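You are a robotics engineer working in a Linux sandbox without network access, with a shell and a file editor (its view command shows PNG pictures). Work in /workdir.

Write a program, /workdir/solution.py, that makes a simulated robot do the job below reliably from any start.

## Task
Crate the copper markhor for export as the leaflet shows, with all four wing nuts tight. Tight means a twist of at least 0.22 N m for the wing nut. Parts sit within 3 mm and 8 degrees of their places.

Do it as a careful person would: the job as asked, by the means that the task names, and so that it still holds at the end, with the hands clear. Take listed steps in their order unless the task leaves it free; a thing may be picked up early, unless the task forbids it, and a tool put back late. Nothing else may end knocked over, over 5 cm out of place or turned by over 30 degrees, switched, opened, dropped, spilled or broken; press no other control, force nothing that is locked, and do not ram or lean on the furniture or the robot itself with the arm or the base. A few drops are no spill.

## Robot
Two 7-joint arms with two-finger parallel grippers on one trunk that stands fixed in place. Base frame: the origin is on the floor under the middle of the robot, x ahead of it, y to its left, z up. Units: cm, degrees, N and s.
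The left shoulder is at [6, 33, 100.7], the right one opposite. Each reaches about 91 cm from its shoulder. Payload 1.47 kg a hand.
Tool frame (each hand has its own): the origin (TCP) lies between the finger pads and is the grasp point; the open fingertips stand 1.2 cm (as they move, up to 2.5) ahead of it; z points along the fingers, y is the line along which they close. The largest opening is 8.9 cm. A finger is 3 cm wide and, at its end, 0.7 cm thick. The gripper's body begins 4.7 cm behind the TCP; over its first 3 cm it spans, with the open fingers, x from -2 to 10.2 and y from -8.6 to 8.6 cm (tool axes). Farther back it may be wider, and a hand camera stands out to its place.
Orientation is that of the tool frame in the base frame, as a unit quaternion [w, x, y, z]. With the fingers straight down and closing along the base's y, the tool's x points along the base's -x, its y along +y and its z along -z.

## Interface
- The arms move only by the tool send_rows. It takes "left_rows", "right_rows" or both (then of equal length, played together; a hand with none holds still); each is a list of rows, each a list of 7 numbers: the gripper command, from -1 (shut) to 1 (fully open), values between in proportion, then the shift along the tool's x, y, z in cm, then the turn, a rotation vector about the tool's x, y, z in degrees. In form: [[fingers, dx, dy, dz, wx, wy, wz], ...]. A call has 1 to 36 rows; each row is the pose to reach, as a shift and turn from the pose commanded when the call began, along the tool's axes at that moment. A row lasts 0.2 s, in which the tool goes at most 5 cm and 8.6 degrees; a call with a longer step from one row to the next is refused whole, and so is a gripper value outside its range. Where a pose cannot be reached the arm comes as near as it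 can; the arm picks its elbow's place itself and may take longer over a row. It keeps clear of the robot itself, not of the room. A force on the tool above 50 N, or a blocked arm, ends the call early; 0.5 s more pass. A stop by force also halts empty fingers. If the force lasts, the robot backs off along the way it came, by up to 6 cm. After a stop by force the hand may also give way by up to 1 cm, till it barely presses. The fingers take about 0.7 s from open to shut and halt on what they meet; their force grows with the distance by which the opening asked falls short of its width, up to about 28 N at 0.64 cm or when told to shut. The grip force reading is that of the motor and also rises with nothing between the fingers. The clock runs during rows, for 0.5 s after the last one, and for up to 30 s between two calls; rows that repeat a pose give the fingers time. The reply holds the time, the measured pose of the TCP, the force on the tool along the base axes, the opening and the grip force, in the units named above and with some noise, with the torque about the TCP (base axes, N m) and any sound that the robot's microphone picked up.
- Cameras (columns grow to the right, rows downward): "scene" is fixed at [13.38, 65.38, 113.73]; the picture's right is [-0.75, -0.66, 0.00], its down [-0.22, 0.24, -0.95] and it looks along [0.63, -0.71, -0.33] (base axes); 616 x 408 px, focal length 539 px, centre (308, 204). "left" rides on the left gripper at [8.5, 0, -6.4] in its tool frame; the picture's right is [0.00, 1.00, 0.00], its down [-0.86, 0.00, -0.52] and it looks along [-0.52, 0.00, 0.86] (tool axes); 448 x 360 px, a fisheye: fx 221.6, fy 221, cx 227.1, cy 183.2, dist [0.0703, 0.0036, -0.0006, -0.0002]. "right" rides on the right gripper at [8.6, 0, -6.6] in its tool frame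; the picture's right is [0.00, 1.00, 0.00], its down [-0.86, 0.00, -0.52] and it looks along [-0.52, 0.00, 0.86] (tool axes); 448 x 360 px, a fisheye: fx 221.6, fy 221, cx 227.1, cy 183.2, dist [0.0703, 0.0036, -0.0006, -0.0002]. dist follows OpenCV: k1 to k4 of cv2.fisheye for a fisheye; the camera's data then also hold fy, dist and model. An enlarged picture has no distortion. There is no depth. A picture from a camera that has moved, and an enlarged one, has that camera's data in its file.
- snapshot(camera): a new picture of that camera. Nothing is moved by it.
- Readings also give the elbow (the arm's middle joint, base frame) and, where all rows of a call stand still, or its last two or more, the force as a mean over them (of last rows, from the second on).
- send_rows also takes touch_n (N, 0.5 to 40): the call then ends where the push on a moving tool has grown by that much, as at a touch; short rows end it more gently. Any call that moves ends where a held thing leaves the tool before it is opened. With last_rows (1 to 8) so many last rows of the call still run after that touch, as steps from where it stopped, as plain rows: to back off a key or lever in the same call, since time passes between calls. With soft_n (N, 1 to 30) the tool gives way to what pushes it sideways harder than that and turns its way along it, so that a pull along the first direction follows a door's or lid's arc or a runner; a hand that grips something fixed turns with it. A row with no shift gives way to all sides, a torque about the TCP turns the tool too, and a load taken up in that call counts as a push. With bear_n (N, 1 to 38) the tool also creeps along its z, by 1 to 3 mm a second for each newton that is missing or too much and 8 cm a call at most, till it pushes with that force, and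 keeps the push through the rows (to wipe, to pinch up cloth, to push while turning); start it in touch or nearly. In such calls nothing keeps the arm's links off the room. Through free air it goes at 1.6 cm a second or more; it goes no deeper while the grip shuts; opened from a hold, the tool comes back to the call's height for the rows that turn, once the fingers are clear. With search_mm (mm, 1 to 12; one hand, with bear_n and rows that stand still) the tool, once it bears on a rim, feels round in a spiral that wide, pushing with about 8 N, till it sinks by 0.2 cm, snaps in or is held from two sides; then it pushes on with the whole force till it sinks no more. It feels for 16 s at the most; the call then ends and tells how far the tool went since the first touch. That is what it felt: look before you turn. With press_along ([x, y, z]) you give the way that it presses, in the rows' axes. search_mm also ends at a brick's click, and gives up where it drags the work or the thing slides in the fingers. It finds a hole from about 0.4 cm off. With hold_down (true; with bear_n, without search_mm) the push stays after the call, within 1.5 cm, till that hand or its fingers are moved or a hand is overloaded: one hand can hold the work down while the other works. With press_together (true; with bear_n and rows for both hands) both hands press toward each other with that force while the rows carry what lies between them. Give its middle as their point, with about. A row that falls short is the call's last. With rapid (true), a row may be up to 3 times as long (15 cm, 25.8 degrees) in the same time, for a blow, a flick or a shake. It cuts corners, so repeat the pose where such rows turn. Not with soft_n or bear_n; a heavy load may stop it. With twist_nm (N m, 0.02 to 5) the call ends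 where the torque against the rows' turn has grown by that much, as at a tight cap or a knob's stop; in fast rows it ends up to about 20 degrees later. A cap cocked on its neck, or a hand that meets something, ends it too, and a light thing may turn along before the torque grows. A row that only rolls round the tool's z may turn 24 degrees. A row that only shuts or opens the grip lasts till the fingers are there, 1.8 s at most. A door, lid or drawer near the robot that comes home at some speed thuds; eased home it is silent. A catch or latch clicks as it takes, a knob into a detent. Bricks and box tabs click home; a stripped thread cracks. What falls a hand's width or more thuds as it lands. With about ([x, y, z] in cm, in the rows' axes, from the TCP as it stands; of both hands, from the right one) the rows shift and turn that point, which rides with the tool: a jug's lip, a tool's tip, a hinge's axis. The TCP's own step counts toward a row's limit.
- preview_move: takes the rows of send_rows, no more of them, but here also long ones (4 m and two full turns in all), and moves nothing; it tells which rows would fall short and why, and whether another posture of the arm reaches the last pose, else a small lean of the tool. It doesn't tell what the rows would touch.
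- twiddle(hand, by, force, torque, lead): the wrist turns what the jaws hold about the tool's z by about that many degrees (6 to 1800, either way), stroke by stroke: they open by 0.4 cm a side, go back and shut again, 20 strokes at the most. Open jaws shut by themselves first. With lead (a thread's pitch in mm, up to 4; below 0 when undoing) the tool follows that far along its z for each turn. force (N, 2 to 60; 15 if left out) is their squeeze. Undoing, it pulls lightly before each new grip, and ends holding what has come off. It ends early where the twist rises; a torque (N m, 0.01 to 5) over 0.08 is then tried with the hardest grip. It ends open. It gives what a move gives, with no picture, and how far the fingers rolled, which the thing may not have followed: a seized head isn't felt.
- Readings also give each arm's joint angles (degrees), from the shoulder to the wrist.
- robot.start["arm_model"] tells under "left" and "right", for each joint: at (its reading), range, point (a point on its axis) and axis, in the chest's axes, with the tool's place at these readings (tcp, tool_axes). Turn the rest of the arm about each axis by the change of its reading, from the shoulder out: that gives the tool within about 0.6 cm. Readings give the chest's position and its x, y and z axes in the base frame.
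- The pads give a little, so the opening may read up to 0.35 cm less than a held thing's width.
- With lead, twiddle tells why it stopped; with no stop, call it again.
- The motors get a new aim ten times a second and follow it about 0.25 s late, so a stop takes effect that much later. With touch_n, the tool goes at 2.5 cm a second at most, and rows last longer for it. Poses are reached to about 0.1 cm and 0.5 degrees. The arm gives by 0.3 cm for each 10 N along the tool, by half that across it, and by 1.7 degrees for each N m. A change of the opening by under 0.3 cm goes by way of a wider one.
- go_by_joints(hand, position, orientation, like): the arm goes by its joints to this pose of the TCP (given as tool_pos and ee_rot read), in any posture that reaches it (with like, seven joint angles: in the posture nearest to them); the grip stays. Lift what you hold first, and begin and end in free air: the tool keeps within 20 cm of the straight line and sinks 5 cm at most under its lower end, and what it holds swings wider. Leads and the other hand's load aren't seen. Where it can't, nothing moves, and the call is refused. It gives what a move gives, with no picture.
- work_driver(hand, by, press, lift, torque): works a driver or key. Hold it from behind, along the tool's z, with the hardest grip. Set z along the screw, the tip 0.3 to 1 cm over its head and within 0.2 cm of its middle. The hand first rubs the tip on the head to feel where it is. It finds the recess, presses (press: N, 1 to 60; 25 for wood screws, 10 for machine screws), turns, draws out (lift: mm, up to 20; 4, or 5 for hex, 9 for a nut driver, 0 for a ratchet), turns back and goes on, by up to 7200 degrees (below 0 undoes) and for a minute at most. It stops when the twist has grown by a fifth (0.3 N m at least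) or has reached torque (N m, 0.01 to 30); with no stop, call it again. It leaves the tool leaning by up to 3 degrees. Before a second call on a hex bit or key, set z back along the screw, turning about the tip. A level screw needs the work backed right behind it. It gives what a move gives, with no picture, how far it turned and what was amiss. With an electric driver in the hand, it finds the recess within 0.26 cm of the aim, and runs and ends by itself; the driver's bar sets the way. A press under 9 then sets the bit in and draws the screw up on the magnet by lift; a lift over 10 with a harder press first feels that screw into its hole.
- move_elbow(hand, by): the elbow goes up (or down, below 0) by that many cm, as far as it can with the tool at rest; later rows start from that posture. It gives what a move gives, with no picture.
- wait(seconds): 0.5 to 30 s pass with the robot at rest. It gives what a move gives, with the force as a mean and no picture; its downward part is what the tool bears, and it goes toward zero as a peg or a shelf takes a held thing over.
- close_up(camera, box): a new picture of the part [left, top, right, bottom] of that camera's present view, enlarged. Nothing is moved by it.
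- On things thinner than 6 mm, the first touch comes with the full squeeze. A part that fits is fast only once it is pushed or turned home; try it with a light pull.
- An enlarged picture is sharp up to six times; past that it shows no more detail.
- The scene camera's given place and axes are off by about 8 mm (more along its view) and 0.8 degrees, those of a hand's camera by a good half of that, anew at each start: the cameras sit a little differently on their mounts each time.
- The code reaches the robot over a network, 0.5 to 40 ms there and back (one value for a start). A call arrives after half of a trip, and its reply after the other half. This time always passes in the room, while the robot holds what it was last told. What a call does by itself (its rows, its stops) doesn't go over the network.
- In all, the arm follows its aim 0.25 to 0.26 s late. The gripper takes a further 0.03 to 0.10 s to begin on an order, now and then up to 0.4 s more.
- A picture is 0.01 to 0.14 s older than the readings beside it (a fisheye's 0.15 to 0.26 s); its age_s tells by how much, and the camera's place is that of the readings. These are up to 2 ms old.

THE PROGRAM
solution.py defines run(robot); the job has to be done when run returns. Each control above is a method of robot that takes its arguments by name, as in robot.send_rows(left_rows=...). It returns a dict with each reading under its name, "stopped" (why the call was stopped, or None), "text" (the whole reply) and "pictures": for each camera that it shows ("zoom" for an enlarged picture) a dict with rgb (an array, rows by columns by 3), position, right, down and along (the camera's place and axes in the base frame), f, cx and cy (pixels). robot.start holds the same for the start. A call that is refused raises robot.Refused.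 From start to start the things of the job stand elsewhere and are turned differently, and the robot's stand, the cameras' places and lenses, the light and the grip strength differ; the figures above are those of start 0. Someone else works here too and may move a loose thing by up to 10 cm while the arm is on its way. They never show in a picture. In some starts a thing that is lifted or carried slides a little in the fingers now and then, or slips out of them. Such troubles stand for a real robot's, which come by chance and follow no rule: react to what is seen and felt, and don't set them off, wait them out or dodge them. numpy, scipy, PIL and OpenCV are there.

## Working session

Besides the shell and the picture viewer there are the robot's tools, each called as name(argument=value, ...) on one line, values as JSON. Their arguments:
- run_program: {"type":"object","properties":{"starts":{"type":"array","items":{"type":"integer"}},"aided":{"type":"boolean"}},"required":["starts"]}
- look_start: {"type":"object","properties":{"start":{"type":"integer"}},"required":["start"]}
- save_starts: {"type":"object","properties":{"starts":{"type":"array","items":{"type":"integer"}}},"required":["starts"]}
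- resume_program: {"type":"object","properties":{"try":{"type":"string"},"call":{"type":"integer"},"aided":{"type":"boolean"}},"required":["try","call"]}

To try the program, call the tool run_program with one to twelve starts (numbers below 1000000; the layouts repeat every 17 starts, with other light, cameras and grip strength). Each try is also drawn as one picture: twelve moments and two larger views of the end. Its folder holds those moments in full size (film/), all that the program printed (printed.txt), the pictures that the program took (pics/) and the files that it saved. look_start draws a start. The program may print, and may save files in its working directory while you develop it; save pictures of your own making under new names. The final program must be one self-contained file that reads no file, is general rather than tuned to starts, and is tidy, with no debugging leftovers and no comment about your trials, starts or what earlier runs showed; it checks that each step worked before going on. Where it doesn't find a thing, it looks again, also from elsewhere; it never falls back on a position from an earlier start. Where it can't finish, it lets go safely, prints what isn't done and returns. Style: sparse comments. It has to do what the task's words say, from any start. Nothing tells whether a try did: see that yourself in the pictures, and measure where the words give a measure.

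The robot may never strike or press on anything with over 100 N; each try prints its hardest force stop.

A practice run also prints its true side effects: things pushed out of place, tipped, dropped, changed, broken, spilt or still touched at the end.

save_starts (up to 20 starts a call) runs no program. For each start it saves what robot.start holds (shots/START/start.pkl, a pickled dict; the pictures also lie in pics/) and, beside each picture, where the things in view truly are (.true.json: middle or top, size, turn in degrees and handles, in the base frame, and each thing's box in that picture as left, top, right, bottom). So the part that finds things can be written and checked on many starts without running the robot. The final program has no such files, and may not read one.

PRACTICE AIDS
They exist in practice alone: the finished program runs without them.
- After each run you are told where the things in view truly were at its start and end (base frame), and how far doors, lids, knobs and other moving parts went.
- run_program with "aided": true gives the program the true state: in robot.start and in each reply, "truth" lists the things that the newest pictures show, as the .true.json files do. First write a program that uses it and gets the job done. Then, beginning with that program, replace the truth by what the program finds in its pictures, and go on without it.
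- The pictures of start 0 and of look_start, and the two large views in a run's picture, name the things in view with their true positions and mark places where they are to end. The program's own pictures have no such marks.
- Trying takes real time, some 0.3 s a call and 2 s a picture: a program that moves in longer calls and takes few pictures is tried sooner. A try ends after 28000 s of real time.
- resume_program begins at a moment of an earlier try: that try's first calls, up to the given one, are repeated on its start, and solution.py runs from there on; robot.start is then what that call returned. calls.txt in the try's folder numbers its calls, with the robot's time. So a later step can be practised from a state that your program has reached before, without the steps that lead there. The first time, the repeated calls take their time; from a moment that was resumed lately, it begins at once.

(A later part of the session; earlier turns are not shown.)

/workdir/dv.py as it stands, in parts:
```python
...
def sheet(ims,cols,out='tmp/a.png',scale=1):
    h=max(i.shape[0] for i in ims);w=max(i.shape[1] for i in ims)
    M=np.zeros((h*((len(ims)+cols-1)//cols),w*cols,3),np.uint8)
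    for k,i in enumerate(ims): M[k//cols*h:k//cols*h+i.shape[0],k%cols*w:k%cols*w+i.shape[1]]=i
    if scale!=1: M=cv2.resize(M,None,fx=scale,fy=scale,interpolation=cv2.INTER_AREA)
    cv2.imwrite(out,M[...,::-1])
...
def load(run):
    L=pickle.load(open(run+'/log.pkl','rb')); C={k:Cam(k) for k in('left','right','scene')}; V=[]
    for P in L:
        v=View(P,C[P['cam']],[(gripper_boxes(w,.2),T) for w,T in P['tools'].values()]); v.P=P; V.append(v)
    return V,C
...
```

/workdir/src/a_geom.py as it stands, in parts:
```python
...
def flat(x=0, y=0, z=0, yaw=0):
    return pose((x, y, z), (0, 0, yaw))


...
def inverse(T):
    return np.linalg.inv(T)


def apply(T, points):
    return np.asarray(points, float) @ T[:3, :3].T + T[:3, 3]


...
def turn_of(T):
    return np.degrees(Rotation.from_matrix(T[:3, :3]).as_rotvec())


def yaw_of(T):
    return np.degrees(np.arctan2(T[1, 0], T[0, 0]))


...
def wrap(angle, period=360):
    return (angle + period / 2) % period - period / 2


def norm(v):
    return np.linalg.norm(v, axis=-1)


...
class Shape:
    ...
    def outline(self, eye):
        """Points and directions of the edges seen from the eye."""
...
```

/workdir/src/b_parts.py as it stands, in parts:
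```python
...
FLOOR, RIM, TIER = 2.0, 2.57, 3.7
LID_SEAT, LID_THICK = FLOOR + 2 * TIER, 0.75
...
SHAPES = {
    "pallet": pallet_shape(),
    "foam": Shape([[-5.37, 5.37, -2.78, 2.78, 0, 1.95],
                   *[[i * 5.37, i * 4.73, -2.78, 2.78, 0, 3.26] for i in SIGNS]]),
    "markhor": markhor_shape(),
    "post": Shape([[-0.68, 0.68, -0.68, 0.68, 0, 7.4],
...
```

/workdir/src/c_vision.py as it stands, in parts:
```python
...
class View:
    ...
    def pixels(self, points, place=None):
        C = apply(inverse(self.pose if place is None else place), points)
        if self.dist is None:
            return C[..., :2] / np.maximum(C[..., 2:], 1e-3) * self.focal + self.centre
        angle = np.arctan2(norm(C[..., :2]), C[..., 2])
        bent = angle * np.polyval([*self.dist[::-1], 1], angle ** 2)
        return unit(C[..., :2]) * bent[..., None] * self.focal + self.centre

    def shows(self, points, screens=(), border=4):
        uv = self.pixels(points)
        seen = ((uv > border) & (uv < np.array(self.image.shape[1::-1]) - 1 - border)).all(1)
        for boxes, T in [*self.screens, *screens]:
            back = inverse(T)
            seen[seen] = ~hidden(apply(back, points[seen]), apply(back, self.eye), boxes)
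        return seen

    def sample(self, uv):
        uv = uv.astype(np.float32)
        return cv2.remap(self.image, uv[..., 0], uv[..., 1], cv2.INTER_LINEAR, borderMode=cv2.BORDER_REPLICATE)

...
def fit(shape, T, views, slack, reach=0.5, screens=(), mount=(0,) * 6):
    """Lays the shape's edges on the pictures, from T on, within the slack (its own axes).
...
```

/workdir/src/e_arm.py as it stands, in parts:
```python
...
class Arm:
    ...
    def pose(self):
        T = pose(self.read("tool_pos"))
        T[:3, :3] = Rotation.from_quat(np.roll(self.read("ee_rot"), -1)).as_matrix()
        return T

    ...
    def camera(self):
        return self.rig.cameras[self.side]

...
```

View /workdir/tmp/a.png

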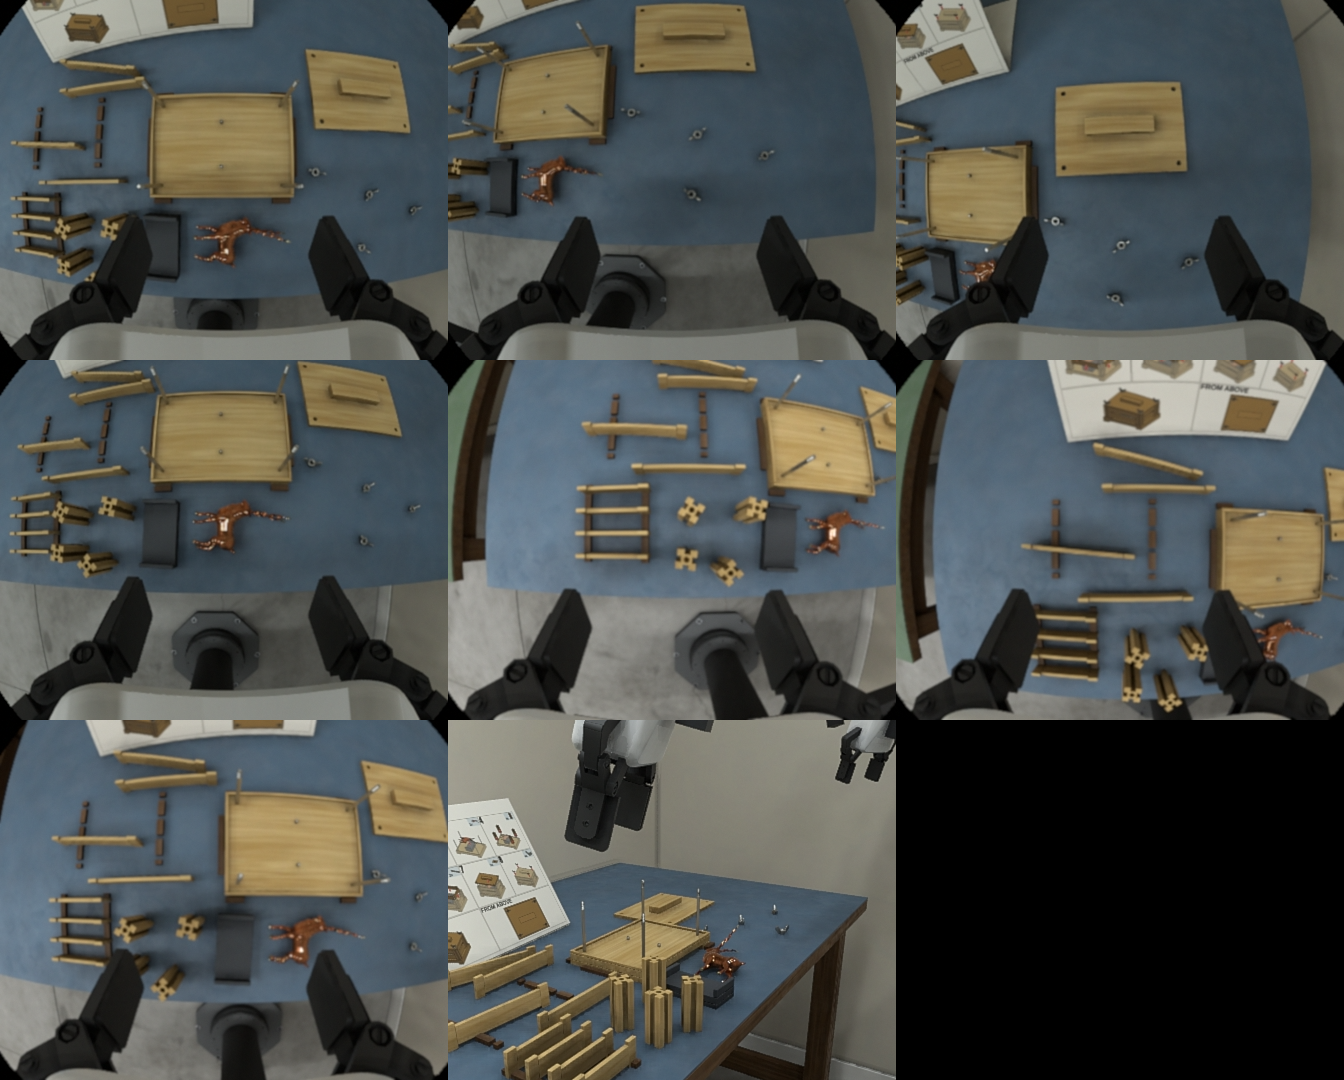

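run_program(starts=[17,18,21,23,24,26,27,30,32,33], aided=true)

```text
start 17: the program ran to its end; ended at 62 s after 56 calls; force stops 0; side effects: none; picture: runs/011_start17/film.png
truly, at the start (base frame, cm): foam bed middle [59.7, 5.6, 75.6], turned -99.0 degrees; copper markhor miniature middle [60.2, -9.6, 76.0], turned 9.0 degrees; grooved post middle [55.4, 22.3, 77.7], turned -68.0 degrees; grooved post middle [67.2, 19.1, 77.7], turned -64.0 degrees; grooved post middle [69.4, 13.8, 77.7], turned -74.0 degrees; grooved post middle [57.6, 12.8, 77.7], turned -64.0 degrees; long slat middle [73.5, 25.0, 75.8], turned -90.0 degrees; long slat middle [77.0, 25.0, 75.8], turned -90.0 degrees; long slat middle [80.5, 25.0, 75.8], turned -90.0 degrees; long slat middle [86.1, 18.8, 75.8], turned -73.0 degrees; short slat middle [56.0, 31.5, 75.8], turned -90.0 degrees; short slat middle [59.5, 31.5, 75.8], turned -90.0 degrees; short slat middle [63.0, 31.5, 75.8], turned -90.0 degrees; short slat middle [66.5, 31.5, 75.8], turned -90.0 degrees; crate lid middle [72.8, -35.5, 75.2], turned -99.0 degrees; wing nut middle [61.1, -23.6, 74.9], turned -92.0 degrees
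truly, at the end (base frame, cm): foam bed middle [59.7, 5.6, 75.6], turned -99.0 degrees; copper markhor miniature middle [60.2, -9.6, 76.0], turned 9.0 degrees; grooved post middle [55.4, 22.3, 77.7], turned -68.0 degrees; grooved post middle [67.2, 19.1, 77.7], turned -64.0 degrees; grooved post middle [69.4, 13.8, 77.7], turned -74.0 degrees; grooved post middle [57.6, 12.8, 77.7], turned -64.0 degrees; long slat middle [73.5, 25.0, 75.8], turned -90.0 degrees; long slat middle [77.0, 25.0, 75.8], turned -90.0 degrees; long slat middle [80.5, 25.0, 75.8], turned -90.0 degrees; long slat middle [86.1, 18.8, 75.8], turned -73.0 degrees; short slat middle [56.0, 31.5, 75.8], turned -90.0 degrees; short slat middle [59.5, 31.5, 75.8], turned -90.0 degrees; short slat middle [63.0, 31.5, 75.8], turned -90.0 degrees; short slat middle [66.5, 31.5, 75.8], turned -90.0 degrees; crate lid middle [72.8, -35.5, 75.2], turned -99.0 degrees; wing nut middle [61.1, -23.6, 74.9], turned -92.0 degrees
right 0 10.6
right 0 21.9
right 50 12.0
right -50 12.9
left 0 5.6
left 0 15.9
left -50 9.1
left 50 8.3

start 18: the program ran to its end; ended at 63 s after 56 calls; force stops 0; side effects: none; picture: runs/011_start18/film.png
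truly, at the start (base frame, cm): foam bed middle [58.2, 3.6, 75.6], turned -89.0 degrees; copper markhor miniature middle [56.1, -9.0, 76.0], turned 2.0 degrees; grooved post middle [57.6, 18.8, 77.7], turned -113.0 degrees; grooved post middle [69.0, 14.6, 77.7], turned -87.0 degrees; grooved post middle [66.4, 19.5, 77.7], turned -51.0 degrees; grooved post middle [58.3, 11.1, 77.7], turned -65.0 degrees; long slat middle [72.3, 28.1, 75.8], turned -82.0 degrees; long slat middle [77.0, 25.0, 75.8], turned -90.0 degrees; long slat middle [80.5, 25.0, 75.8], turned -90.0 degrees; long slat middle [84.0, 25.0, 75.8], turned -90.0 degrees; short slat middle [56.0, 31.5, 75.8], turned -90.0 degrees; short slat middle [59.5, 31.5, 75.8], turned -90.0 degrees; short slat middle [63.0, 31.5, 75.8], turned -90.0 degrees; short slat middle [66.5, 31.5, 75.8], turned -90.0 degrees; crate lid middle [75.1, -32.7, 75.2], turned -114.0 degrees; wing nut middle [55.7, -25.4, 74.9], turned -124.0 degrees
truly, at the end (base frame, cm): foam bed middle [58.2, 3.6, 75.6], turned -89.0 degrees; copper markhor miniature middle [56.1, -9.0, 76.0], turned 2.0 degrees; grooved post middle [57.6, 18.8, 77.7], turned -113.0 degrees; grooved post middle [69.0, 14.6, 77.7], turned -87.0 degrees; grooved post middle [66.4, 19.5, 77.7], turned -51.0 degrees; grooved post middle [58.3, 11.1, 77.7], turned -65.0 degrees; long slat middle [72.3, 28.1, 75.8], turned -82.0 degrees; long slat middle [77.0, 25.0, 75.8], turned -90.0 degrees; long slat middle [80.5, 25.0, 75.8], turned -90.0 degrees; long slat middle [84.0, 25.0, 75.8], turned -90.0 degrees; short slat middle [56.0, 31.5, 75.8], turned -90.0 degrees; short slat middle [59.5, 31.5, 75.8], turned -90.0 degrees; short slat middle [63.0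, 31.5, 75.8], turned -90.0 degrees; short slat middle [66.5, 31.5, 75.8], turned -90.0 degrees; crate lid middle [75.1, -32.7, 75.2], turned -114.0 degrees; wing nut middle [55.7, -25.4, 74.9], turned -124.0 degrees
right 0 10.6
right 0 21.9
right 50 12.0
right -50 13.0
left 0 5.7
left 0 16.0
left -50 9.0
left 50 8.4

start 21: the program ran to its end; ended at 59 s after 56 calls; force stops 0; side effects: none; picture: runs/011_start21/film.png
truly, at the start (base frame, cm): foam bed middle [56.7, 8.8, 75.6], turned -85.0 degrees; copper markhor miniature middle [55.9, -10.6, 76.0], turned -1.0 degrees; grooved post middle [56.3, 19.8, 77.7], turned -80.0 degrees; grooved post middle [63.1, 22.5, 77.7], turned -107.0 degrees; grooved post middle [70.0, 11.5, 77.7], turned -121.0 degrees; grooved post middle [65.3, 17.0, 77.7], turned -82.0 degrees; long slat middle [71.3, 27.9, 75.8], turned -77.0 degrees; long slat middle [90.6, 12.7, 75.8], turned -114.0 degrees; long slat middle [77.5, 27.2, 75.8], turned -85.0 degrees; long slat middle [84.1, 23.9, 75.8], turned -90.0 degrees; short slat middle [56.0, 31.5, 75.8], turned -90.0 degrees; short slat middle [59.5, 31.5, 75.8], turned -90.0 degrees; short slat middle [63.0, 31.5, 75.8], turned -90.0 degrees; short slat middle [66.5, 31.5, 75.8], turned -90.0 degrees; crate lid middle [74.0, -33.8, 75.2], turned -95.0 degrees; wing nut middle [57.0, -26.5, 74.9], turned -93.0 degrees
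truly, at the end (base frame, cm): foam bed middle [56.7, 8.8, 75.6], turned -85.0 degrees; copper markhor miniature middle [55.9, -10.6, 76.0], turned -1.0 degrees; grooved post middle [56.3, 19.8, 77.7], turned -80.0 degrees; grooved post middle [63.1, 22.5, 77.7], turned -107.0 degrees; grooved post middle [70.0, 11.5, 77.7], turned -121.0 degrees; grooved post middle [65.3, 17.0, 77.7], turned -82.0 degrees; long slat middle [71.3, 27.9, 75.8], turned -77.0 degrees; long slat middle [90.6, 12.7, 75.8], turned -114.0 degrees; long slat middle [77.5, 27.2, 75.8], turned -85.0 degrees; long slat middle [84.1, 23.9, 75.8], turned -90.0 degrees; short slat middle [56.0, 31.5, 75.8], turned -90.0 degrees; short slat middle [59.5, 31.5, 75.8], turned -90.0 degrees; short slat middle [63.0, 31.5, 75.8], turned -90.0 degrees; short slat middle [66.5, 31.5, 75.8], turned -90.0 degrees; crate lid middle [74.0, -33.8, 75.2], turned -95.0 degrees; wing nut middle [57.0, -26.5, 74.9], turned -93.0 degrees
right 0 10.6
right 0 21.8
right 50 12.1
right -50 12.9
left 0 5.6
left 0 15.9
left -50 9.1
left 50 8.2

start 23: the program ran to its end; ended at 64 s after 56 calls; force stops 0; side effects: none; picture: runs/011_start23/film.png
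truly, at the start (base frame, cm): foam bed middle [57.8, 5.7, 75.6], turned -85.0 degrees; copper markhor miniature middle [59.3, -12.6, 76.0], turned 8.0 degrees; grooved post middle [53.8, 18.7, 77.7], turned -113.0 degrees; grooved post middle [52.6, 13.8, 77.7], turned -78.0 degrees; grooved post middle [68.5, 19.8, 77.7], turned -98.0 degrees; grooved post middle [66.0, 13.4, 77.7], turned -87.0 degrees; long slat middle [72.0, 22.5, 75.8], turned -91.0 degrees; long slat middle [87.9, 24.6, 75.8], turned -83.0 degrees; long slat middle [76.3, 26.8, 75.8], turned -96.0 degrees; long slat middle [92.5, 24.2, 75.8], turned -100.0 degrees; short slat middle [56.0, 31.5, 75.8], turned -90.0 degrees; short slat middle [59.5, 31.5, 75.8], turned -90.0 degrees; short slat middle [63.0, 31.5, 75.8], turned -90.0 degrees; short slat middle [66.5, 31.5, 75.8], turned -90.0 degrees; crate lid middle [73.4, -37.1, 75.2], turned -96.0 degrees; wing nut middle [58.7, -26.1, 74.9], turned -63.0 degrees
truly, at the end (base frame, cm): foam bed middle [57.8, 5.7, 75.6], turned -85.0 degrees; copper markhor miniature middle [59.3, -12.6, 76.0], turned 8.0 degrees; grooved post middle [53.8, 18.7, 77.7], turned -113.0 degrees; grooved post middle [52.6, 13.8, 77.7], turned -78.0 degrees; grooved post middle [68.5, 19.8, 77.7], turned -98.0 degrees; grooved post middle [66.0, 13.4, 77.7], turned -87.0 degrees; long slat middle [72.0, 22.5, 75.8], turned -91.0 degrees; long slat middle [87.9, 24.6, 75.8], turned -83.0 degrees; long slat middle [76.3, 26.8, 75.8], turned -96.0 degrees; long slat middle [92.5, 24.2, 75.8], turned -100.0 degrees; short slat middle [56.0, 31.5, 75.8], turned -90.0 degrees; short slat middle [59.5, 31.5, 75.8], turned -90.0 degrees; short slat middle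 [63.0, 31.5, 75.8], turned -90.0 degrees; short slat middle [66.5, 31.5, 75.8], turned -90.0 degrees; crate lid middle [73.4, -37.1, 75.2], turned -96.0 degrees; wing nut middle [58.7, -26.1, 74.9], turned -63.0 degrees
right 0 10.7
right 0 21.9
right 50 12.1
right -50 12.9
left 0 5.6
left 0 16.0
left -50 8.9
left 50 8.4

start 24: the program ran to its end; ended at 62 s after 56 calls; force stops 0; side effects: none; picture: runs/011_start24/film.png
truly, at the start (base frame, cm): foam bed middle [57.3, 2.9, 75.6], turned -102.0 degrees; copper markhor miniature middle [59.5, -12.2, 76.0], turned -10.0 degrees; grooved post middle [55.6, 20.3, 77.7], turned -108.0 degrees; grooved post middle [71.7, 10.3, 77.7], turned -105.0 degrees; grooved post middle [53.1, 15.0, 77.7], turned -85.0 degrees; grooved post middle [65.8, 11.1, 77.7], turned -85.0 degrees; long slat middle [71.4, 22.5, 75.8], turned -105.0 degrees; long slat middle [77.0, 25.0, 75.8], turned -90.0 degrees; long slat middle [80.1, 20.3, 75.8], turned -83.0 degrees; long slat middle [84.0, 25.0, 75.8], turned -90.0 degrees; short slat middle [56.0, 31.5, 75.8], turned -90.0 degrees; short slat middle [59.5, 31.5, 75.8], turned -90.0 degrees; short slat middle [63.0, 31.5, 75.8], turned -90.0 degrees; short slat middle [66.5, 31.5, 75.8], turned -90.0 degrees; crate lid middle [77.7, -34.8, 75.2], turned -83.0 degrees; wing nut middle [54.5, -25.5, 74.9], turned -56.0 degrees
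truly, at the end (base frame, cm): foam bed middle [57.3, 2.9, 75.6], turned -102.0 degrees; copper markhor miniature middle [59.5, -12.2, 76.0], turned -10.0 degrees; grooved post middle [55.6, 20.3, 77.7], turned -108.0 degrees; grooved post middle [71.7, 10.3, 77.7], turned -105.0 degrees; grooved post middle [53.1, 15.0, 77.7], turned -85.0 degrees; grooved post middle [65.8, 11.1, 77.7], turned -85.0 degrees; long slat middle [71.4, 22.5, 75.8], turned -105.0 degrees; long slat middle [77.0, 25.0, 75.8], turned -90.0 degrees; long slat middle [80.1, 20.3, 75.8], turned -83.0 degrees; long slat middle [84.0, 25.0, 75.8], turned -90.0 degrees; short slat middle [56.0, 31.5, 75.8], turned -90.0 degrees; short slat middle [59.5, 31.5, 75.8], turned -90.0 degrees; short slat middle [63.0, 31.5, 75.8], turned -90.0 degrees; short slat middle [66.5, 31.5, 75.8], turned -90.0 degrees; crate lid middle [77.7, -34.8, 75.2], turned -83.0 degrees; wing nut middle [54.5, -25.5, 74.9], turned -56.0 degrees
right 0 10.6
right 0 21.8
right 50 12.0
right -50 12.8
left 0 5.4
left 0 15.8
left -50 9.0
left 50 8.1

start 26: the program ran to its end; ended at 58 s after 56 calls; force stops 0; side effects: none; picture: runs/011_start26/film.png
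truly, at the start (base frame, cm): foam bed middle [59.6, 2.9, 75.6], turned -87.0 degrees; copper markhor miniature middle [58.1, -11.2, 76.0], turned 16.0 degrees; grooved post middle [53.7, 20.0, 77.7], turned -95.0 degrees; grooved post middle [69.2, 16.1, 77.7], turned -88.0 degrees; grooved post middle [63.1, 19.9, 77.7], turned -116.0 degrees; grooved post middle [68.9, 9.7, 77.7], turned -57.0 degrees; long slat middle [73.5, 25.0, 75.8], turned -90.0 degrees; long slat middle [70.1, 29.5, 75.8], turned -86.0 degrees; long slat middle [80.5, 25.0, 75.8], turned -90.0 degrees; long slat middle [83.7, 20.2, 75.8], turned -84.0 degrees; short slat middle [56.0, 31.5, 75.8], turned -90.0 degrees; short slat middle [59.5, 31.5, 75.8], turned -90.0 degrees; short slat middle [63.0, 31.5, 75.8], turned -90.0 degrees; short slat middle [66.5, 31.5, 75.8], turned -90.0 degrees; crate lid middle [78.2, -33.3, 75.2], turned -116.0 degrees; wing nut middle [55.0, -23.2, 74.9], turned -81.0 degrees
truly, at the end (base frame, cm): foam bed middle [59.6, 2.9, 75.6], turned -87.0 degrees; copper markhor miniature middle [58.1, -11.2, 76.0], turned 16.0 degrees; grooved post middle [53.7, 20.0, 77.7], turned -95.0 degrees; grooved post middle [69.2, 16.1, 77.7], turned -88.0 degrees; grooved post middle [63.1, 19.9, 77.7], turned -116.0 degrees; grooved post middle [68.9, 9.7, 77.7], turned -57.0 degrees; long slat middle [73.5, 25.0, 75.8], turned -90.0 degrees; long slat middle [70.1, 29.5, 75.8], turned -86.0 degrees; long slat middle [80.5, 25.0, 75.8], turned -90.0 degrees; long slat middle [83.7, 20.2, 75.8], turned -84.0 degrees; short slat middle [56.0, 31.5, 75.8], turned -90.0 degrees; short slat middle [59.5, 31.5, 75.8], turned -90.0 degrees; short slat middle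 [63.0, 31.5, 75.8], turned -90.0 degrees; short slat middle [66.5, 31.5, 75.8], turned -90.0 degrees; crate lid middle [78.2, -33.3, 75.2], turned -116.0 degrees; wing nut middle [55.0, -23.2, 74.9], turned -81.0 degrees
right 0 10.6
right 0 21.9
right 50 12.1
right -50 12.9
left 0 5.4
left 0 15.8
left -50 8.8
left 50 8.2

start 27: the program ran to its end; ended at 61 s after 56 calls; force stops 0; side effects: none; picture: runs/011_start27/film.png
truly, at the start (base frame, cm): foam bed middle [58.7, 7.0, 75.6], turned -86.0 degrees; copper markhor miniature middle [58.6, -10.1, 76.0], turned 20.0 degrees; grooved post middle [55.8, 18.6, 77.7], turned -84.0 degrees; grooved post middle [73.1, 10.3, 77.7], turned -112.0 degrees; grooved post middle [54.2, 13.5, 77.7], turned -76.0 degrees; grooved post middle [67.3, 13.8, 77.7], turned -80.0 degrees; long slat middle [71.7, 27.8, 75.8], turned -69.0 degrees; long slat middle [77.0, 25.0, 75.8], turned -90.0 degrees; long slat middle [80.5, 25.0, 75.8], turned -90.0 degrees; long slat middle [85.7, 28.0, 75.8], turned -93.0 degrees; short slat middle [56.0, 31.5, 75.8], turned -90.0 degrees; short slat middle [59.5, 31.5, 75.8], turned -90.0 degrees; short slat middle [63.0, 31.5, 75.8], turned -90.0 degrees; short slat middle [66.5, 31.5, 75.8], turned -90.0 degrees; crate lid middle [76.9, -35.2, 75.2], turned -113.0 degrees; wing nut middle [58.0, -23.7, 74.9], turned -95.0 degrees
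truly, at the end (base frame, cm): foam bed middle [58.7, 7.0, 75.6], turned -86.0 degrees; copper markhor miniature middle [58.6, -10.1, 76.0], turned 20.0 degrees; grooved post middle [55.8, 18.6, 77.7], turned -84.0 degrees; grooved post middle [73.1, 10.3, 77.7], turned -112.0 degrees; grooved post middle [54.2, 13.5, 77.7], turned -76.0 degrees; grooved post middle [67.3, 13.8, 77.7], turned -80.0 degrees; long slat middle [71.7, 27.8, 75.8], turned -69.0 degrees; long slat middle [77.0, 25.0, 75.8], turned -90.0 degrees; long slat middle [80.5, 25.0, 75.8], turned -90.0 degrees; long slat middle [85.7, 28.0, 75.8], turned -93.0 degrees; short slat middle [56.0, 31.5, 75.8], turned -90.0 degrees; short slat middle [59.5, 31.5, 75.8], turned -90.0 degrees; short slat middle [63.0, 31.5, 75.8], turned -90.0 degrees; short slat middle [66.5, 31.5, 75.8], turned -90.0 degrees; crate lid middle [76.9, -35.2, 75.2], turned -113.0 degrees; wing nut middle [58.0, -23.7, 74.9], turned -95.0 degrees
right 0 10.6
right 0 21.8
right 50 12.1
right -50 12.9
left 0 5.4
left 0 15.8
left -50 9.0
left 50 8.1

start 30: the program ran to its end; ended at 62 s after 56 calls; force stops 0; side effects: none; picture: runs/011_start30/film.png
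truly, at the start (base frame, cm): foam bed middle [59.3, 4.4, 75.6], turned -74.0 degrees; copper markhor miniature middle [59.2, -14.0, 76.0], turned 6.0 degrees; grooved post middle [52.4, 19.0, 77.7], turned -89.0 degrees; grooved post middle [69.3, 11.5, 77.7], turned -110.0 degrees; grooved post middle [63.5, 19.3, 77.7], turned -97.0 degrees; grooved post middle [68.7, 18.0, 77.7], turned -100.0 degrees; long slat middle [73.9, 27.1, 75.8], turned -86.0 degrees; long slat middle [88.0, 27.1, 75.8], turned -81.0 degrees; long slat middle [76.9, 30.3, 75.8], turned -91.0 degrees; long slat middle [84.0, 25.0, 75.8], turned -90.0 degrees; short slat middle [56.0, 31.5, 75.8], turned -90.0 degrees; short slat middle [59.5, 31.5, 75.8], turned -90.0 degrees; short slat middle [63.0, 31.5, 75.8], turned -90.0 degrees; short slat middle [66.5, 31.5, 75.8], turned -90.0 degrees; crate lid middle [76.8, -38.2, 75.2], turned -106.0 degrees; wing nut middle [57.8, -25.9, 74.9], turned -64.0 degrees
truly, at the end (base frame, cm): foam bed middle [59.3, 4.4, 75.6], turned -74.0 degrees; copper markhor miniature middle [59.2, -14.0, 76.0], turned 6.0 degrees; grooved post middle [52.4, 19.0, 77.7], turned -89.0 degrees; grooved post middle [69.3, 11.5, 77.7], turned -110.0 degrees; grooved post middle [63.5, 19.3, 77.7], turned -97.0 degrees; grooved post middle [68.7, 18.0, 77.7], turned -100.0 degrees; long slat middle [73.9, 27.1, 75.8], turned -86.0 degrees; long slat middle [88.0, 27.1, 75.8], turned -81.0 degrees; long slat middle [76.9, 30.3, 75.8], turned -91.0 degrees; long slat middle [84.0, 25.0, 75.8], turned -90.0 degrees; short slat middle [56.0, 31.5, 75.8], turned -90.0 degrees; short slat middle [59.5, 31.5, 75.8], turned -90.0 degrees; short slat middle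 [63.0, 31.5, 75.8], turned -90.0 degrees; short slat middle [66.5, 31.5, 75.8], turned -90.0 degrees; crate lid middle [76.8, -38.2, 75.2], turned -106.0 degrees; wing nut middle [57.8, -25.9, 74.9], turned -64.0 degrees
right 0 10.6
right 0 21.8
right 50 12.1
right -50 12.9
left 0 5.3
left 0 15.7
left -50 8.8
left 50 8.1

start 32: the program ran to its end; ended at 59 s after 56 calls; force stops 0; side effects: none; picture: runs/011_start32/film.png
truly, at the start (base frame, cm): foam bed middle [57.6, 3.3, 75.6], turned -72.0 degrees; copper markhor miniature middle [58.4, -13.5, 76.0], turned 0.0 degrees; grooved post middle [53.5, 20.0, 77.7], turned -111.0 degrees; grooved post middle [68.5, 12.4, 77.7], turned -110.0 degrees; grooved post middle [61.9, 19.1, 77.7], turned -107.0 degrees; grooved post middle [58.2, 13.9, 77.7], turned -107.0 degrees; long slat middle [70.1, 24.8, 75.8], turned -89.0 degrees; long slat middle [72.9, 28.1, 75.8], turned -93.0 degrees; long slat middle [80.2, 22.3, 75.8], turned -87.0 degrees; long slat middle [84.1, 26.6, 75.8], turned -88.0 degrees; short slat middle [56.0, 31.5, 75.8], turned -90.0 degrees; short slat middle [59.5, 31.5, 75.8], turned -90.0 degrees; short slat middle [63.0, 31.5, 75.8], turned -90.0 degrees; short slat middle [66.5, 31.5, 75.8], turned -90.0 degrees; crate lid middle [73.8, -31.7, 75.2], turned -84.0 degrees; wing nut middle [58.6, -25.0, 74.9], turned -58.0 degrees
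truly, at the end (base frame, cm): foam bed middle [57.6, 3.3, 75.6], turned -72.0 degrees; copper markhor miniature middle [58.4, -13.5, 76.0], turned 0.0 degrees; grooved post middle [53.5, 20.0, 77.7], turned -111.0 degrees; grooved post middle [68.5, 12.4, 77.7], turned -110.0 degrees; grooved post middle [61.9, 19.1, 77.7], turned -107.0 degrees; grooved post middle [58.2, 13.9, 77.7], turned -107.0 degrees; long slat middle [70.1, 24.8, 75.8], turned -89.0 degrees; long slat middle [72.9, 28.1, 75.8], turned -93.0 degrees; long slat middle [80.2, 22.3, 75.8], turned -87.0 degrees; long slat middle [84.1, 26.6, 75.8], turned -88.0 degrees; short slat middle [56.0, 31.5, 75.8], turned -90.0 degrees; short slat middle [59.5, 31.5, 75.8], turned -90.0 degrees; short slat middle [63.0, 31.5, 75.8], turned -90.0 degrees; short slat middle [66.5, 31.5, 75.8], turned -90.0 degrees; crate lid middle [73.8, -31.7, 75.2], turned -84.0 degrees; wing nut middle [58.6, -25.0, 74.9], turned -58.0 degrees
right 0 10.5
right 0 21.8
right 50 12.1
right -50 12.8
left 0 5.5
left 0 15.8
left -50 8.9
left 50 8.2

start 33: the program ran to its end; ended at 64 s after 56 calls; force stops 0; side effects: none; picture: runs/011_start33/film.png
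truly, at the start (base frame, cm): foam bed middle [57.0, 6.3, 75.6], turned -84.0 degrees; copper markhor miniature middle [57.0, -7.6, 76.0], turned 2.0 degrees; grooved post middle [57.3, 20.9, 77.7], turned -87.0 degrees; grooved post middle [69.3, 15.3, 77.7], turned -78.0 degrees; grooved post middle [56.9, 12.5, 77.7], turned -91.0 degrees; grooved post middle [63.1, 14.6, 77.7], turned -104.0 degrees; long slat middle [73.5, 25.0, 75.8], turned -90.0 degrees; long slat middle [77.0, 25.0, 75.8], turned -90.0 degrees; long slat middle [90.0, 22.1, 75.8], turned -106.0 degrees; long slat middle [84.0, 25.0, 75.8], turned -90.0 degrees; short slat middle [56.0, 31.5, 75.8], turned -90.0 degrees; short slat middle [59.5, 31.5, 75.8], turned -90.0 degrees; short slat middle [63.0, 31.5, 75.8], turned -90.0 degrees; short slat middle [66.5, 31.5, 75.8], turned -90.0 degrees; crate lid middle [76.9, -37.1, 75.2], turned -66.0 degrees; wing nut middle [59.7, -24.0, 74.9], turned -75.0 degrees
truly, at the end (base frame, cm): foam bed middle [57.0, 6.3, 75.6], turned -84.0 degrees; copper markhor miniature middle [57.0, -7.6, 76.0], turned 2.0 degrees; grooved post middle [57.3, 20.9, 77.7], turned -87.0 degrees; grooved post middle [69.3, 15.3, 77.7], turned -78.0 degrees; grooved post middle [56.9, 12.5, 77.7], turned -91.0 degrees; grooved post middle [63.1, 14.6, 77.7], turned -104.0 degrees; long slat middle [73.5, 25.0, 75.8], turned -90.0 degrees; long slat middle [77.0, 25.0, 75.8], turned -90.0 degrees; long slat middle [90.0, 22.1, 75.8], turned -106.0 degrees; long slat middle [84.0, 25.0, 75.8], turned -90.0 degrees; short slat middle [56.0, 31.5, 75.8], turned -90.0 degrees; short slat middle [59.5, 31.5, 75.8], turned -90.0 degrees; short slat middle [63.0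, 31.5, 75.8], turned -90.0 degrees; short slat middle [66.5, 31.5, 75.8], turned -90.0 degrees; crate lid middle [76.9, -37.1, 75.2], turned -66.0 degrees; wing nut middle [59.7, -24.0, 74.9], turned -75.0 degrees
right 0 10.6
right 0 21.8
right 50 12.0
right -50 12.9
left 0 5.5
left 0 15.8
left -50 9.0
left 50 8.2
```

```bash
cd /workdir && python3 - <<'E'
from dv import *
ims=[]
for r in sorted(glob.glob('runs/011_*')):
    V,C=load(r); ims.append(V[16].P['rgb'][:300,:])
    print(r,V[-1].eye, V[-1].pose[:3,2],len([t for v in V for t in (v.P['truth'] or [])]), {t['name'] for v in V for t in (v.P['truth'] or [])}-{'foam bed','copper markhor miniature','grooved post','long slat','short slat','crate lid'})
sheet(ims,4,scale=.8)
V,C=load(r)
for v in V[:6]: print([(t['name'][:6],t['centre']) for t in v.P['truth'] if 'nut' in t['name'] or 'pal' in t['name']])
E
```

```text
runs/011_start17 [ 43.8   77.52 120.39] [ 0.28 -0.86 -0.44] 368 {'wing nut'}
runs/011_start18 [  2.27  96.42 139.57] [ 0.51 -0.74 -0.43] 368 {'wing nut'}
runs/011_start21 [-13.8   83.7  125.49] [ 0.67 -0.66 -0.34] 368 {'wing nut'}
runs/011_start23 [ 77.74  86.66 118.42] [-0.13 -0.92 -0.37] 368 {'wing nut'}
runs/011_start24 [ 15.26  68.33 119.11] [ 0.56 -0.72 -0.41] 368 {'wing nut'}
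runs/011_start26 [-74.97 114.64 143.7 ] [ 0.76 -0.59 -0.29] 368 {'wing nut'}
runs/011_start27 [ 14.71  72.91 125.78] [ 0.55 -0.69 -0.46] 368 {'wing nut'}
runs/011_start30 [ 48.67 112.69 143.63] [ 0.16 -0.87 -0.47] 368 {'wing nut'}
runs/011_start32 [  6.03 105.88 132.89] [ 0.49 -0.79 -0.36] 368 {'wing nut'}
runs/011_start33 [ 49.4   81.72 115.99] [ 0.19 -0.91 -0.37] 368 {'wing nut'}
[('wing n', [59.7, -24.0, 74.9])]
[('wing n', [59.7, -24.0, 74.9])]
[('wing n', [59.7, -24.0, 74.9])]
[('wing n', [59.7, -24.0, 74.9])]
[('wing n', [59.7, -24.0, 74.9])]
[('wing n', [59.7, -24.0, 74.9])]
```

View /workdir/tmp/a.png

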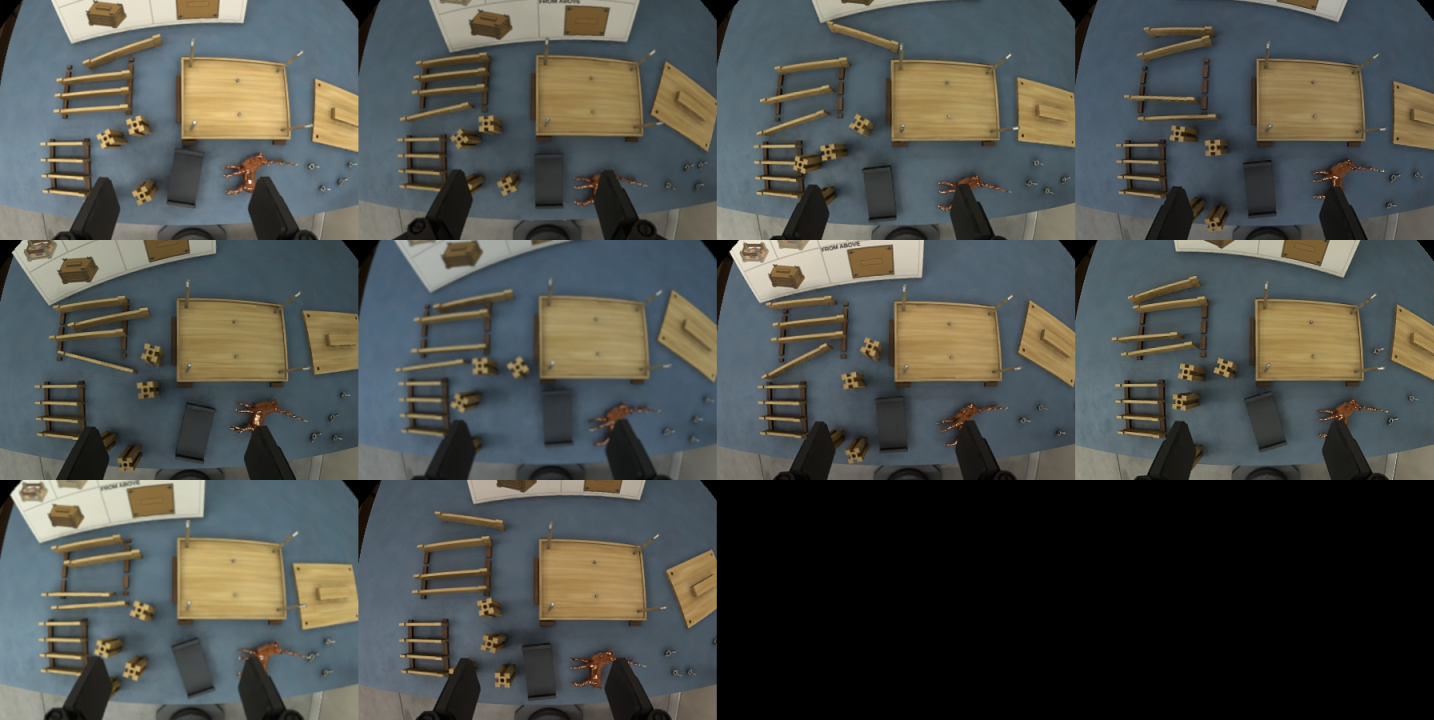

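```bash
cd /workdir && cat > src/d_find.py <<'E'
def wood(rgb):
    return np.clip((rgb[..., 1] - rgb[..., 2]) / (rgb[..., 1] + rgb[..., 2] + 20) / 0.1, 0, 1)


def grey(rgb):
    return np.clip(2 - np.ptp(rgb, axis=-1) / (rgb.sum(-1) + 60) / 0.06, 0, 1)


class Chart:
    """Several views laid flat on level planes, where edges at that height coincide."""

    def __init__(self, views, middle, half, cell=0.15):
        self.views, self.cell, self.layers = views, cell, {}
        axes = [np.arange(m - h, m + h, cell) for m, h in zip(middle, half)]
        self.grid = np.stack(np.meshgrid(*axes, indexing="ij"), -1)

    def layer(self, z):
        """Edge strength in twelve directions, and each view's colours and coverage."""
        if z not in self.layers:
            size = self.grid.shape[1::-1]
            coarse = np.insert(cv2.resize(self.grid, None, fx=0.25, fy=0.25), 2, z, axis=2)
            edges, colours, seen = 0, [], []
            for view in self.views:
                shown = view.shows(coarse.reshape(-1, 3)).reshape(coarse.shape[:2])
                seen.append(cv2.resize(shown.astype(np.float32), size))
                colours.append(view.sample(cv2.resize(view.pixels(coarse), size)))
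                gx, gy = (cv2.Sobel(np.log(colours[-1] + 25), -1, k, 1 - k) / 8 / self.cell for k in (0, 1))
                xx, xy, yy = (gx * gx).sum(2), (gx * gy).sum(2), (gy * gy).sum(2)
                a = np.radians(np.arange(0, 180, 15, dtype=np.float32))[:, None, None]
                power = np.sin(a) ** 2 * xx - np.sin(2 * a) * xy + np.cos(a) ** 2 * yy
                edges = edges + seen[-1] * np.maximum(2 * power - xx - yy, 0) / (xx + yy + 0.6)
            self.layers[z] = edges / np.maximum(sum(seen), 1.3), colours, seen
        return self.layers[z]

    def colour(self, z, test):
        _, colours, seen = self.layer(z)
        return sum(test(c) * s for c, s in zip(colours, seen)) / np.maximum(sum(seen), 1)

    def gather(self, image, points):
        half = int(abs(points).max() / self.cell) + 1
        kernel = np.zeros((2 * half + 1,) * 2, np.float32)
        np.add.at(kernel, tuple(np.round(points / self.cell).astype(int).T + half), 1)
        return cv2.filter2D(image, -1, kernel, borderType=cv2.BORDER_CONSTANT)

    def scores(self, kind, floor, yaw):
        shape, turn = SHAPES[kind], flat(yaw=yaw)
        if shape.tint:
            body = shape.balls[abs(shape.balls[:, 2]) < 1.2]
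            rim = shape.outline(np.array([0, 0, 99.0]))[0]
            red = self.colour(floor, shape.tint)
            return (self.gather(red, apply(turn, body[:, :3])[:, :2]) / len(body)
                    - 0.3 * self.gather(red, apply(turn, 1.25 * rim)[:, :2]) / len(rim))
        top = shape.edges[(shape.edges[:, 8] > 0) & (shape.edges[:, 5] == 0) & (shape.edges[:, 2] > 0.6)]
        top = top[np.isin(top[:, 2], LEVELS[kind])]
        points = apply(turn, top[:, :3])[:, :2]
        bins = np.round((np.degrees(np.arctan2(top[:, 4], top[:, 3])) + yaw) / 15).astype(int) % 12
        score = sum(self.gather(self.layer(floor + z)[0][b], points[(top[:, 2] == z) & (bins == b)])
                    for z, b in set(zip(top[:, 2], bins))) / len(top)
        z = LEVELS[kind][0]
        inner = (top[:, :3] - 12 * top[:, 6:])[top[:, 2] == z]
        key = z + floor, kind
        if key not in self.layers:
            self.layers[key] = self.colour(floor + z, grey if kind in ("foam", "wing nut") else wood)
        return score * self.gather(self.layers[key], apply(turn, inner)[:, :2]) / len(inner)

    def candidates(self, kind, floor, count):
        """The likeliest poses of the kind, standing on the floor."""
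        shape = SHAPES[kind]
        size = norm(shape.bounds[1, :2])
        yaws = np.linspace(0, shape.period, int(shape.period / min(25 / size, 15)), endpoint=False)
        best, turn = np.zeros(self.grid.shape[:2], np.float32), np.zeros(self.grid.shape[:2])
        for yaw in yaws:
            score = self.scores(kind, floor, yaw)
            turn[score > best] = yaw
            best = np.maximum(best, score)
        found = []
        for _ in range(count):
            cell = np.unravel_index(best.argmax(), best.shape)
            T = flat(*self.grid[cell], floor, turn[cell])
            found.append((float(best[cell]), T))
            near = abs((self.grid - self.grid[cell]) @ T[:2, :2]) < np.maximum(shape.bounds[1, :2], 0.9)
            best[near.all(2)] = 0
        return found


LEVELS = {"pallet": [RIM], "foam": [1.95, 3.26], "post": [7.4], "lid": [LID_THICK], "wing nut": [0.86, 1.76],
          "long slat": [TIER - 0.52, TIER - 0.02], "short slat": [TIER - 0.52, TIER - 0.02]}


E
cat > t_find.py <<'E'
from dv import *
NAME={'foam':'foam bed','markhor':'copper markhor miniature','post':'grooved post','lid':'crate lid'}
for r in sorted(glob.glob('runs/01[01]_*'))[int(sys.argv[1]):int(sys.argv[2])]:
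    V,C=load(r); truth=V[0].P['truth']; t=time.time()
    top={s:[v for v in V if v.P['tag']=='top' and v.camera.name==s] for s in('left','right')}
    cal={s:[v for v in V if v.P['tag']=='cal' and v.camera.name==s] for s in('left','right')}
    ch=Chart(top['right'][:1]+top['right'][3:],(70,-5),(25,25),.2); s,T=ch.candidates('pallet',74,1)[0]; T=flat(*T[:3,3],wrap(yaw_of(T),180))
    print(r,'pallet',round(s,2),T[:3,3],yaw_of(T),'%.1f'%(time.time()-t))
    for side in('right','left'):
        T1,q=fit(SHAPES['pallet'],T,cal[side]+top[side],[1,1,1,0,0,2],1.2,mount=[.6,.6,1,.6,.6,.6])
        T1,q=fit(SHAPES['pallet'],T1,cal[side],[1,1,1,0,0,2],.3,mount=[.6,.6,1,.6,.6,.6])
        print('  ',side,T1[:3,3],'%.2f'%yaw_of(T1),'q %.2f'%q,C[side].error[:3,3],turn_of(C[side].error),'%.1f'%(time.time()-t))
    if len(sys.argv)>3: continue
    for kinds,views,mid,half,cell in((('long slat','short slat','post'),top['left'],(73,22),(27,24),.15),(('foam','markhor'),top['right'],(62,-3),(16,22),.15),(('lid',),top['right'],(75,-35),(25,25),.2),(('wing nut',),top['right'],(65,-32),(17,17),.1)):
        ch=Chart(views,mid,half,cell)
        for k in kinds:
            t=time.time(); tr=[x for x in truth if x['name']==NAME.get(k,k)]; out=[]
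            for s,T in ch.candidates(k,76 if k=='markhor' else 74,7 if k in('long slat','short slat','post','wing nut') else 2):
                if k=='markhor': T=T@inverse(pose(turn=[5.66,3.03,0]))
                T,q=fit(SHAPES[k],T,views,[.5,.5,0,0,0,5],.35)
                d=min(norm(T[:2,3]-x['centre'][:2]) for x in tr)
                out.append('%.2f/%.2f/%s'%(s,q,'%.2f'%d if d<1.5 else '(%.0f,%.0f)'%tuple(T[:2,3])))
            print('  ',k,' '.join(out),'%.1fs'%(time.time()-t))
E
python3 t_find.py 0 3
```

```text
runs/010_start3 pallet 0.4 [76.2 -4.8 74. ] 0.0 2.3
   right [75.45 -4.97 74.01] -0.01 q 0.92 [-0.18  0.47  0.02] [ 0.   -0.03  0.15] 2.9
   left [75.75 -4.84 74.1 ] -0.50 q 0.61 [ 0.09 -0.13  0.16] [-0.34 -0.27  0.4 ] 3.7
   long slat 0.64/0.53/0.26 0.54/0.58/0.41 0.54/0.47/0.43 0.53/0.60/0.40 0.39/0.49/(76,6) 0.38/0.43/(60,30) 0.38/0.34/(67,31) 4.1s
   short slat 0.71/0.45/(70,19) 0.69/0.54/0.25 0.69/0.55/0.25 0.68/0.57/0.27 0.65/0.57/0.22 0.59/0.54/(77,27) 0.59/0.34/(91,17) 3.0s
   post 0.39/0.52/0.24 0.38/0.60/0.08 0.34/0.52/0.14 0.33/0.51/0.23 0.23/0.34/1.04 0.22/0.36/1.29 0.17/0.47/0.88 1.3s
   foam 0.41/0.57/0.11 0.21/0.33/(62,-1) 1.8s
   markhor 0.64/0.60/0.15 0.41/0.07/(60,-2) 3.6s
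   lid 0.57/0.74/0.14 0.09/0.23/(86,-20) 7.4s
   wing nut 0.38/0.40/0.28 0.31/0.42/(58,-30) 0.28/0.47/(67,-31) 0.22/0.50/(64,-42) 0.19/0.31/(78,-28) 0.19/0.31/(78,-27) 0.18/0.26/(79,-38) 2.7s
runs/011_start17 pallet 0.38 [75.8 -5.2 74. ] 0.0 2.9
   right [75.51 -5.03 74.08] 0.07 q 0.93 [-0.19  0.07  0.65] [-0.01  0.31  0.12] 3.8
   left [75.35 -5.   74.21] -0.08 q 0.92 [-0.15  0.3   0.32] [ 0.12 -0.17  0.29] 4.6
   long slat 0.74/0.75/0.14 0.74/0.83/0.13 0.72/0.74/0.18 0.71/0.69/0.13 0.46/0.54/(59,30) 0.43/0.59/(66,31) 0.43/0.39/(63,31) 4.3s
   short slat 0.82/0.79/0.07 0.81/0.86/0.13 0.81/0.69/0.11 0.81/0.63/(73,22) 0.80/0.69/(77,28) 0.80/0.67/(77,22) 0.79/0.66/(80,22) 3.2s
   post 0.61/0.71/0.16 0.59/0.74/0.11 0.57/0.69/0.07 0.56/0.72/0.15 0.20/0.38/1.20 0.19/0.45/1.01 0.17/0.29/(95,22) 1.3s
   foam 0.45/0.64/0.15 0.23/0.27/(63,12) 1.8s
   markhor 0.69/0.54/0.19 0.45/0.09/(64,-6) 3.5s
   lid 0.56/0.87/0.09 0.13/0.31/(75,-25) 7.2s
   wing nut 0.47/0.44/0.34 0.44/0.51/(56,-28) 0.37/0.53/(57,-34) 0.33/0.43/(61,-38) 0.20/0.30/(74,-18) 0.18/0.23/(73,-24) 0.18/0.17/(50,-24) 2.5s
runs/011_start18 pallet 0.43 [75.4 -4.6 74. ] 0.0 2.6
   right [75.5  -5.06 74.04] 0.36 q 0.91 [ 0.3  -0.25 -0.17] [ 0.04 -0.2  -0.51] 3.4
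   left [75.57 -4.46 74.02] 0.27 q 0.49 [ 0.12  0.38 -0.41] [-0.33  0.35 -0.24] 4.2
   long slat 0.77/0.72/0.60 0.75/0.72/0.67 0.70/0.67/0.62 0.68/0.72/0.54 0.42/0.54/(67,30) 0.42/0.35/(60,30) 0.42/0.45/(63,30) 3.6s
   short slat 0.79/0.63/(81,23) 0.78/0.66/0.44 0.78/0.66/(77,23) 0.78/0.71/0.55 0.76/0.70/0.42 0.75/0.57/(81,28) 0.74/0.63/(77,29) 2.8s
   post 0.55/0.70/0.57 0.54/0.63/0.60 0.52/0.68/0.54 0.42/0.62/0.64 0.21/0.35/(98,22) 0.20/0.23/(91,17) 0.19/0.26/(98,24) 1.0s
   foam 0.43/0.54/0.21 0.24/0.27/(62,-2) 1.4s
   markhor 0.82/0.05/(74,-3) 0.81/0.04/(74,-9) 3.3s
   lid 0.59/0.71/0.15 0.10/0.26/(80,-23) 6.1s
   wing nut 0.41/0.48/0.41 0.30/0.56/(55,-36) 0.29/0.33/(48,-22) 0.29/0.52/(61,-36) 0.27/0.29/(48,-23) 0.26/0.47/(60,-31) 0.26/0.24/(48,-20) 1.9s
```

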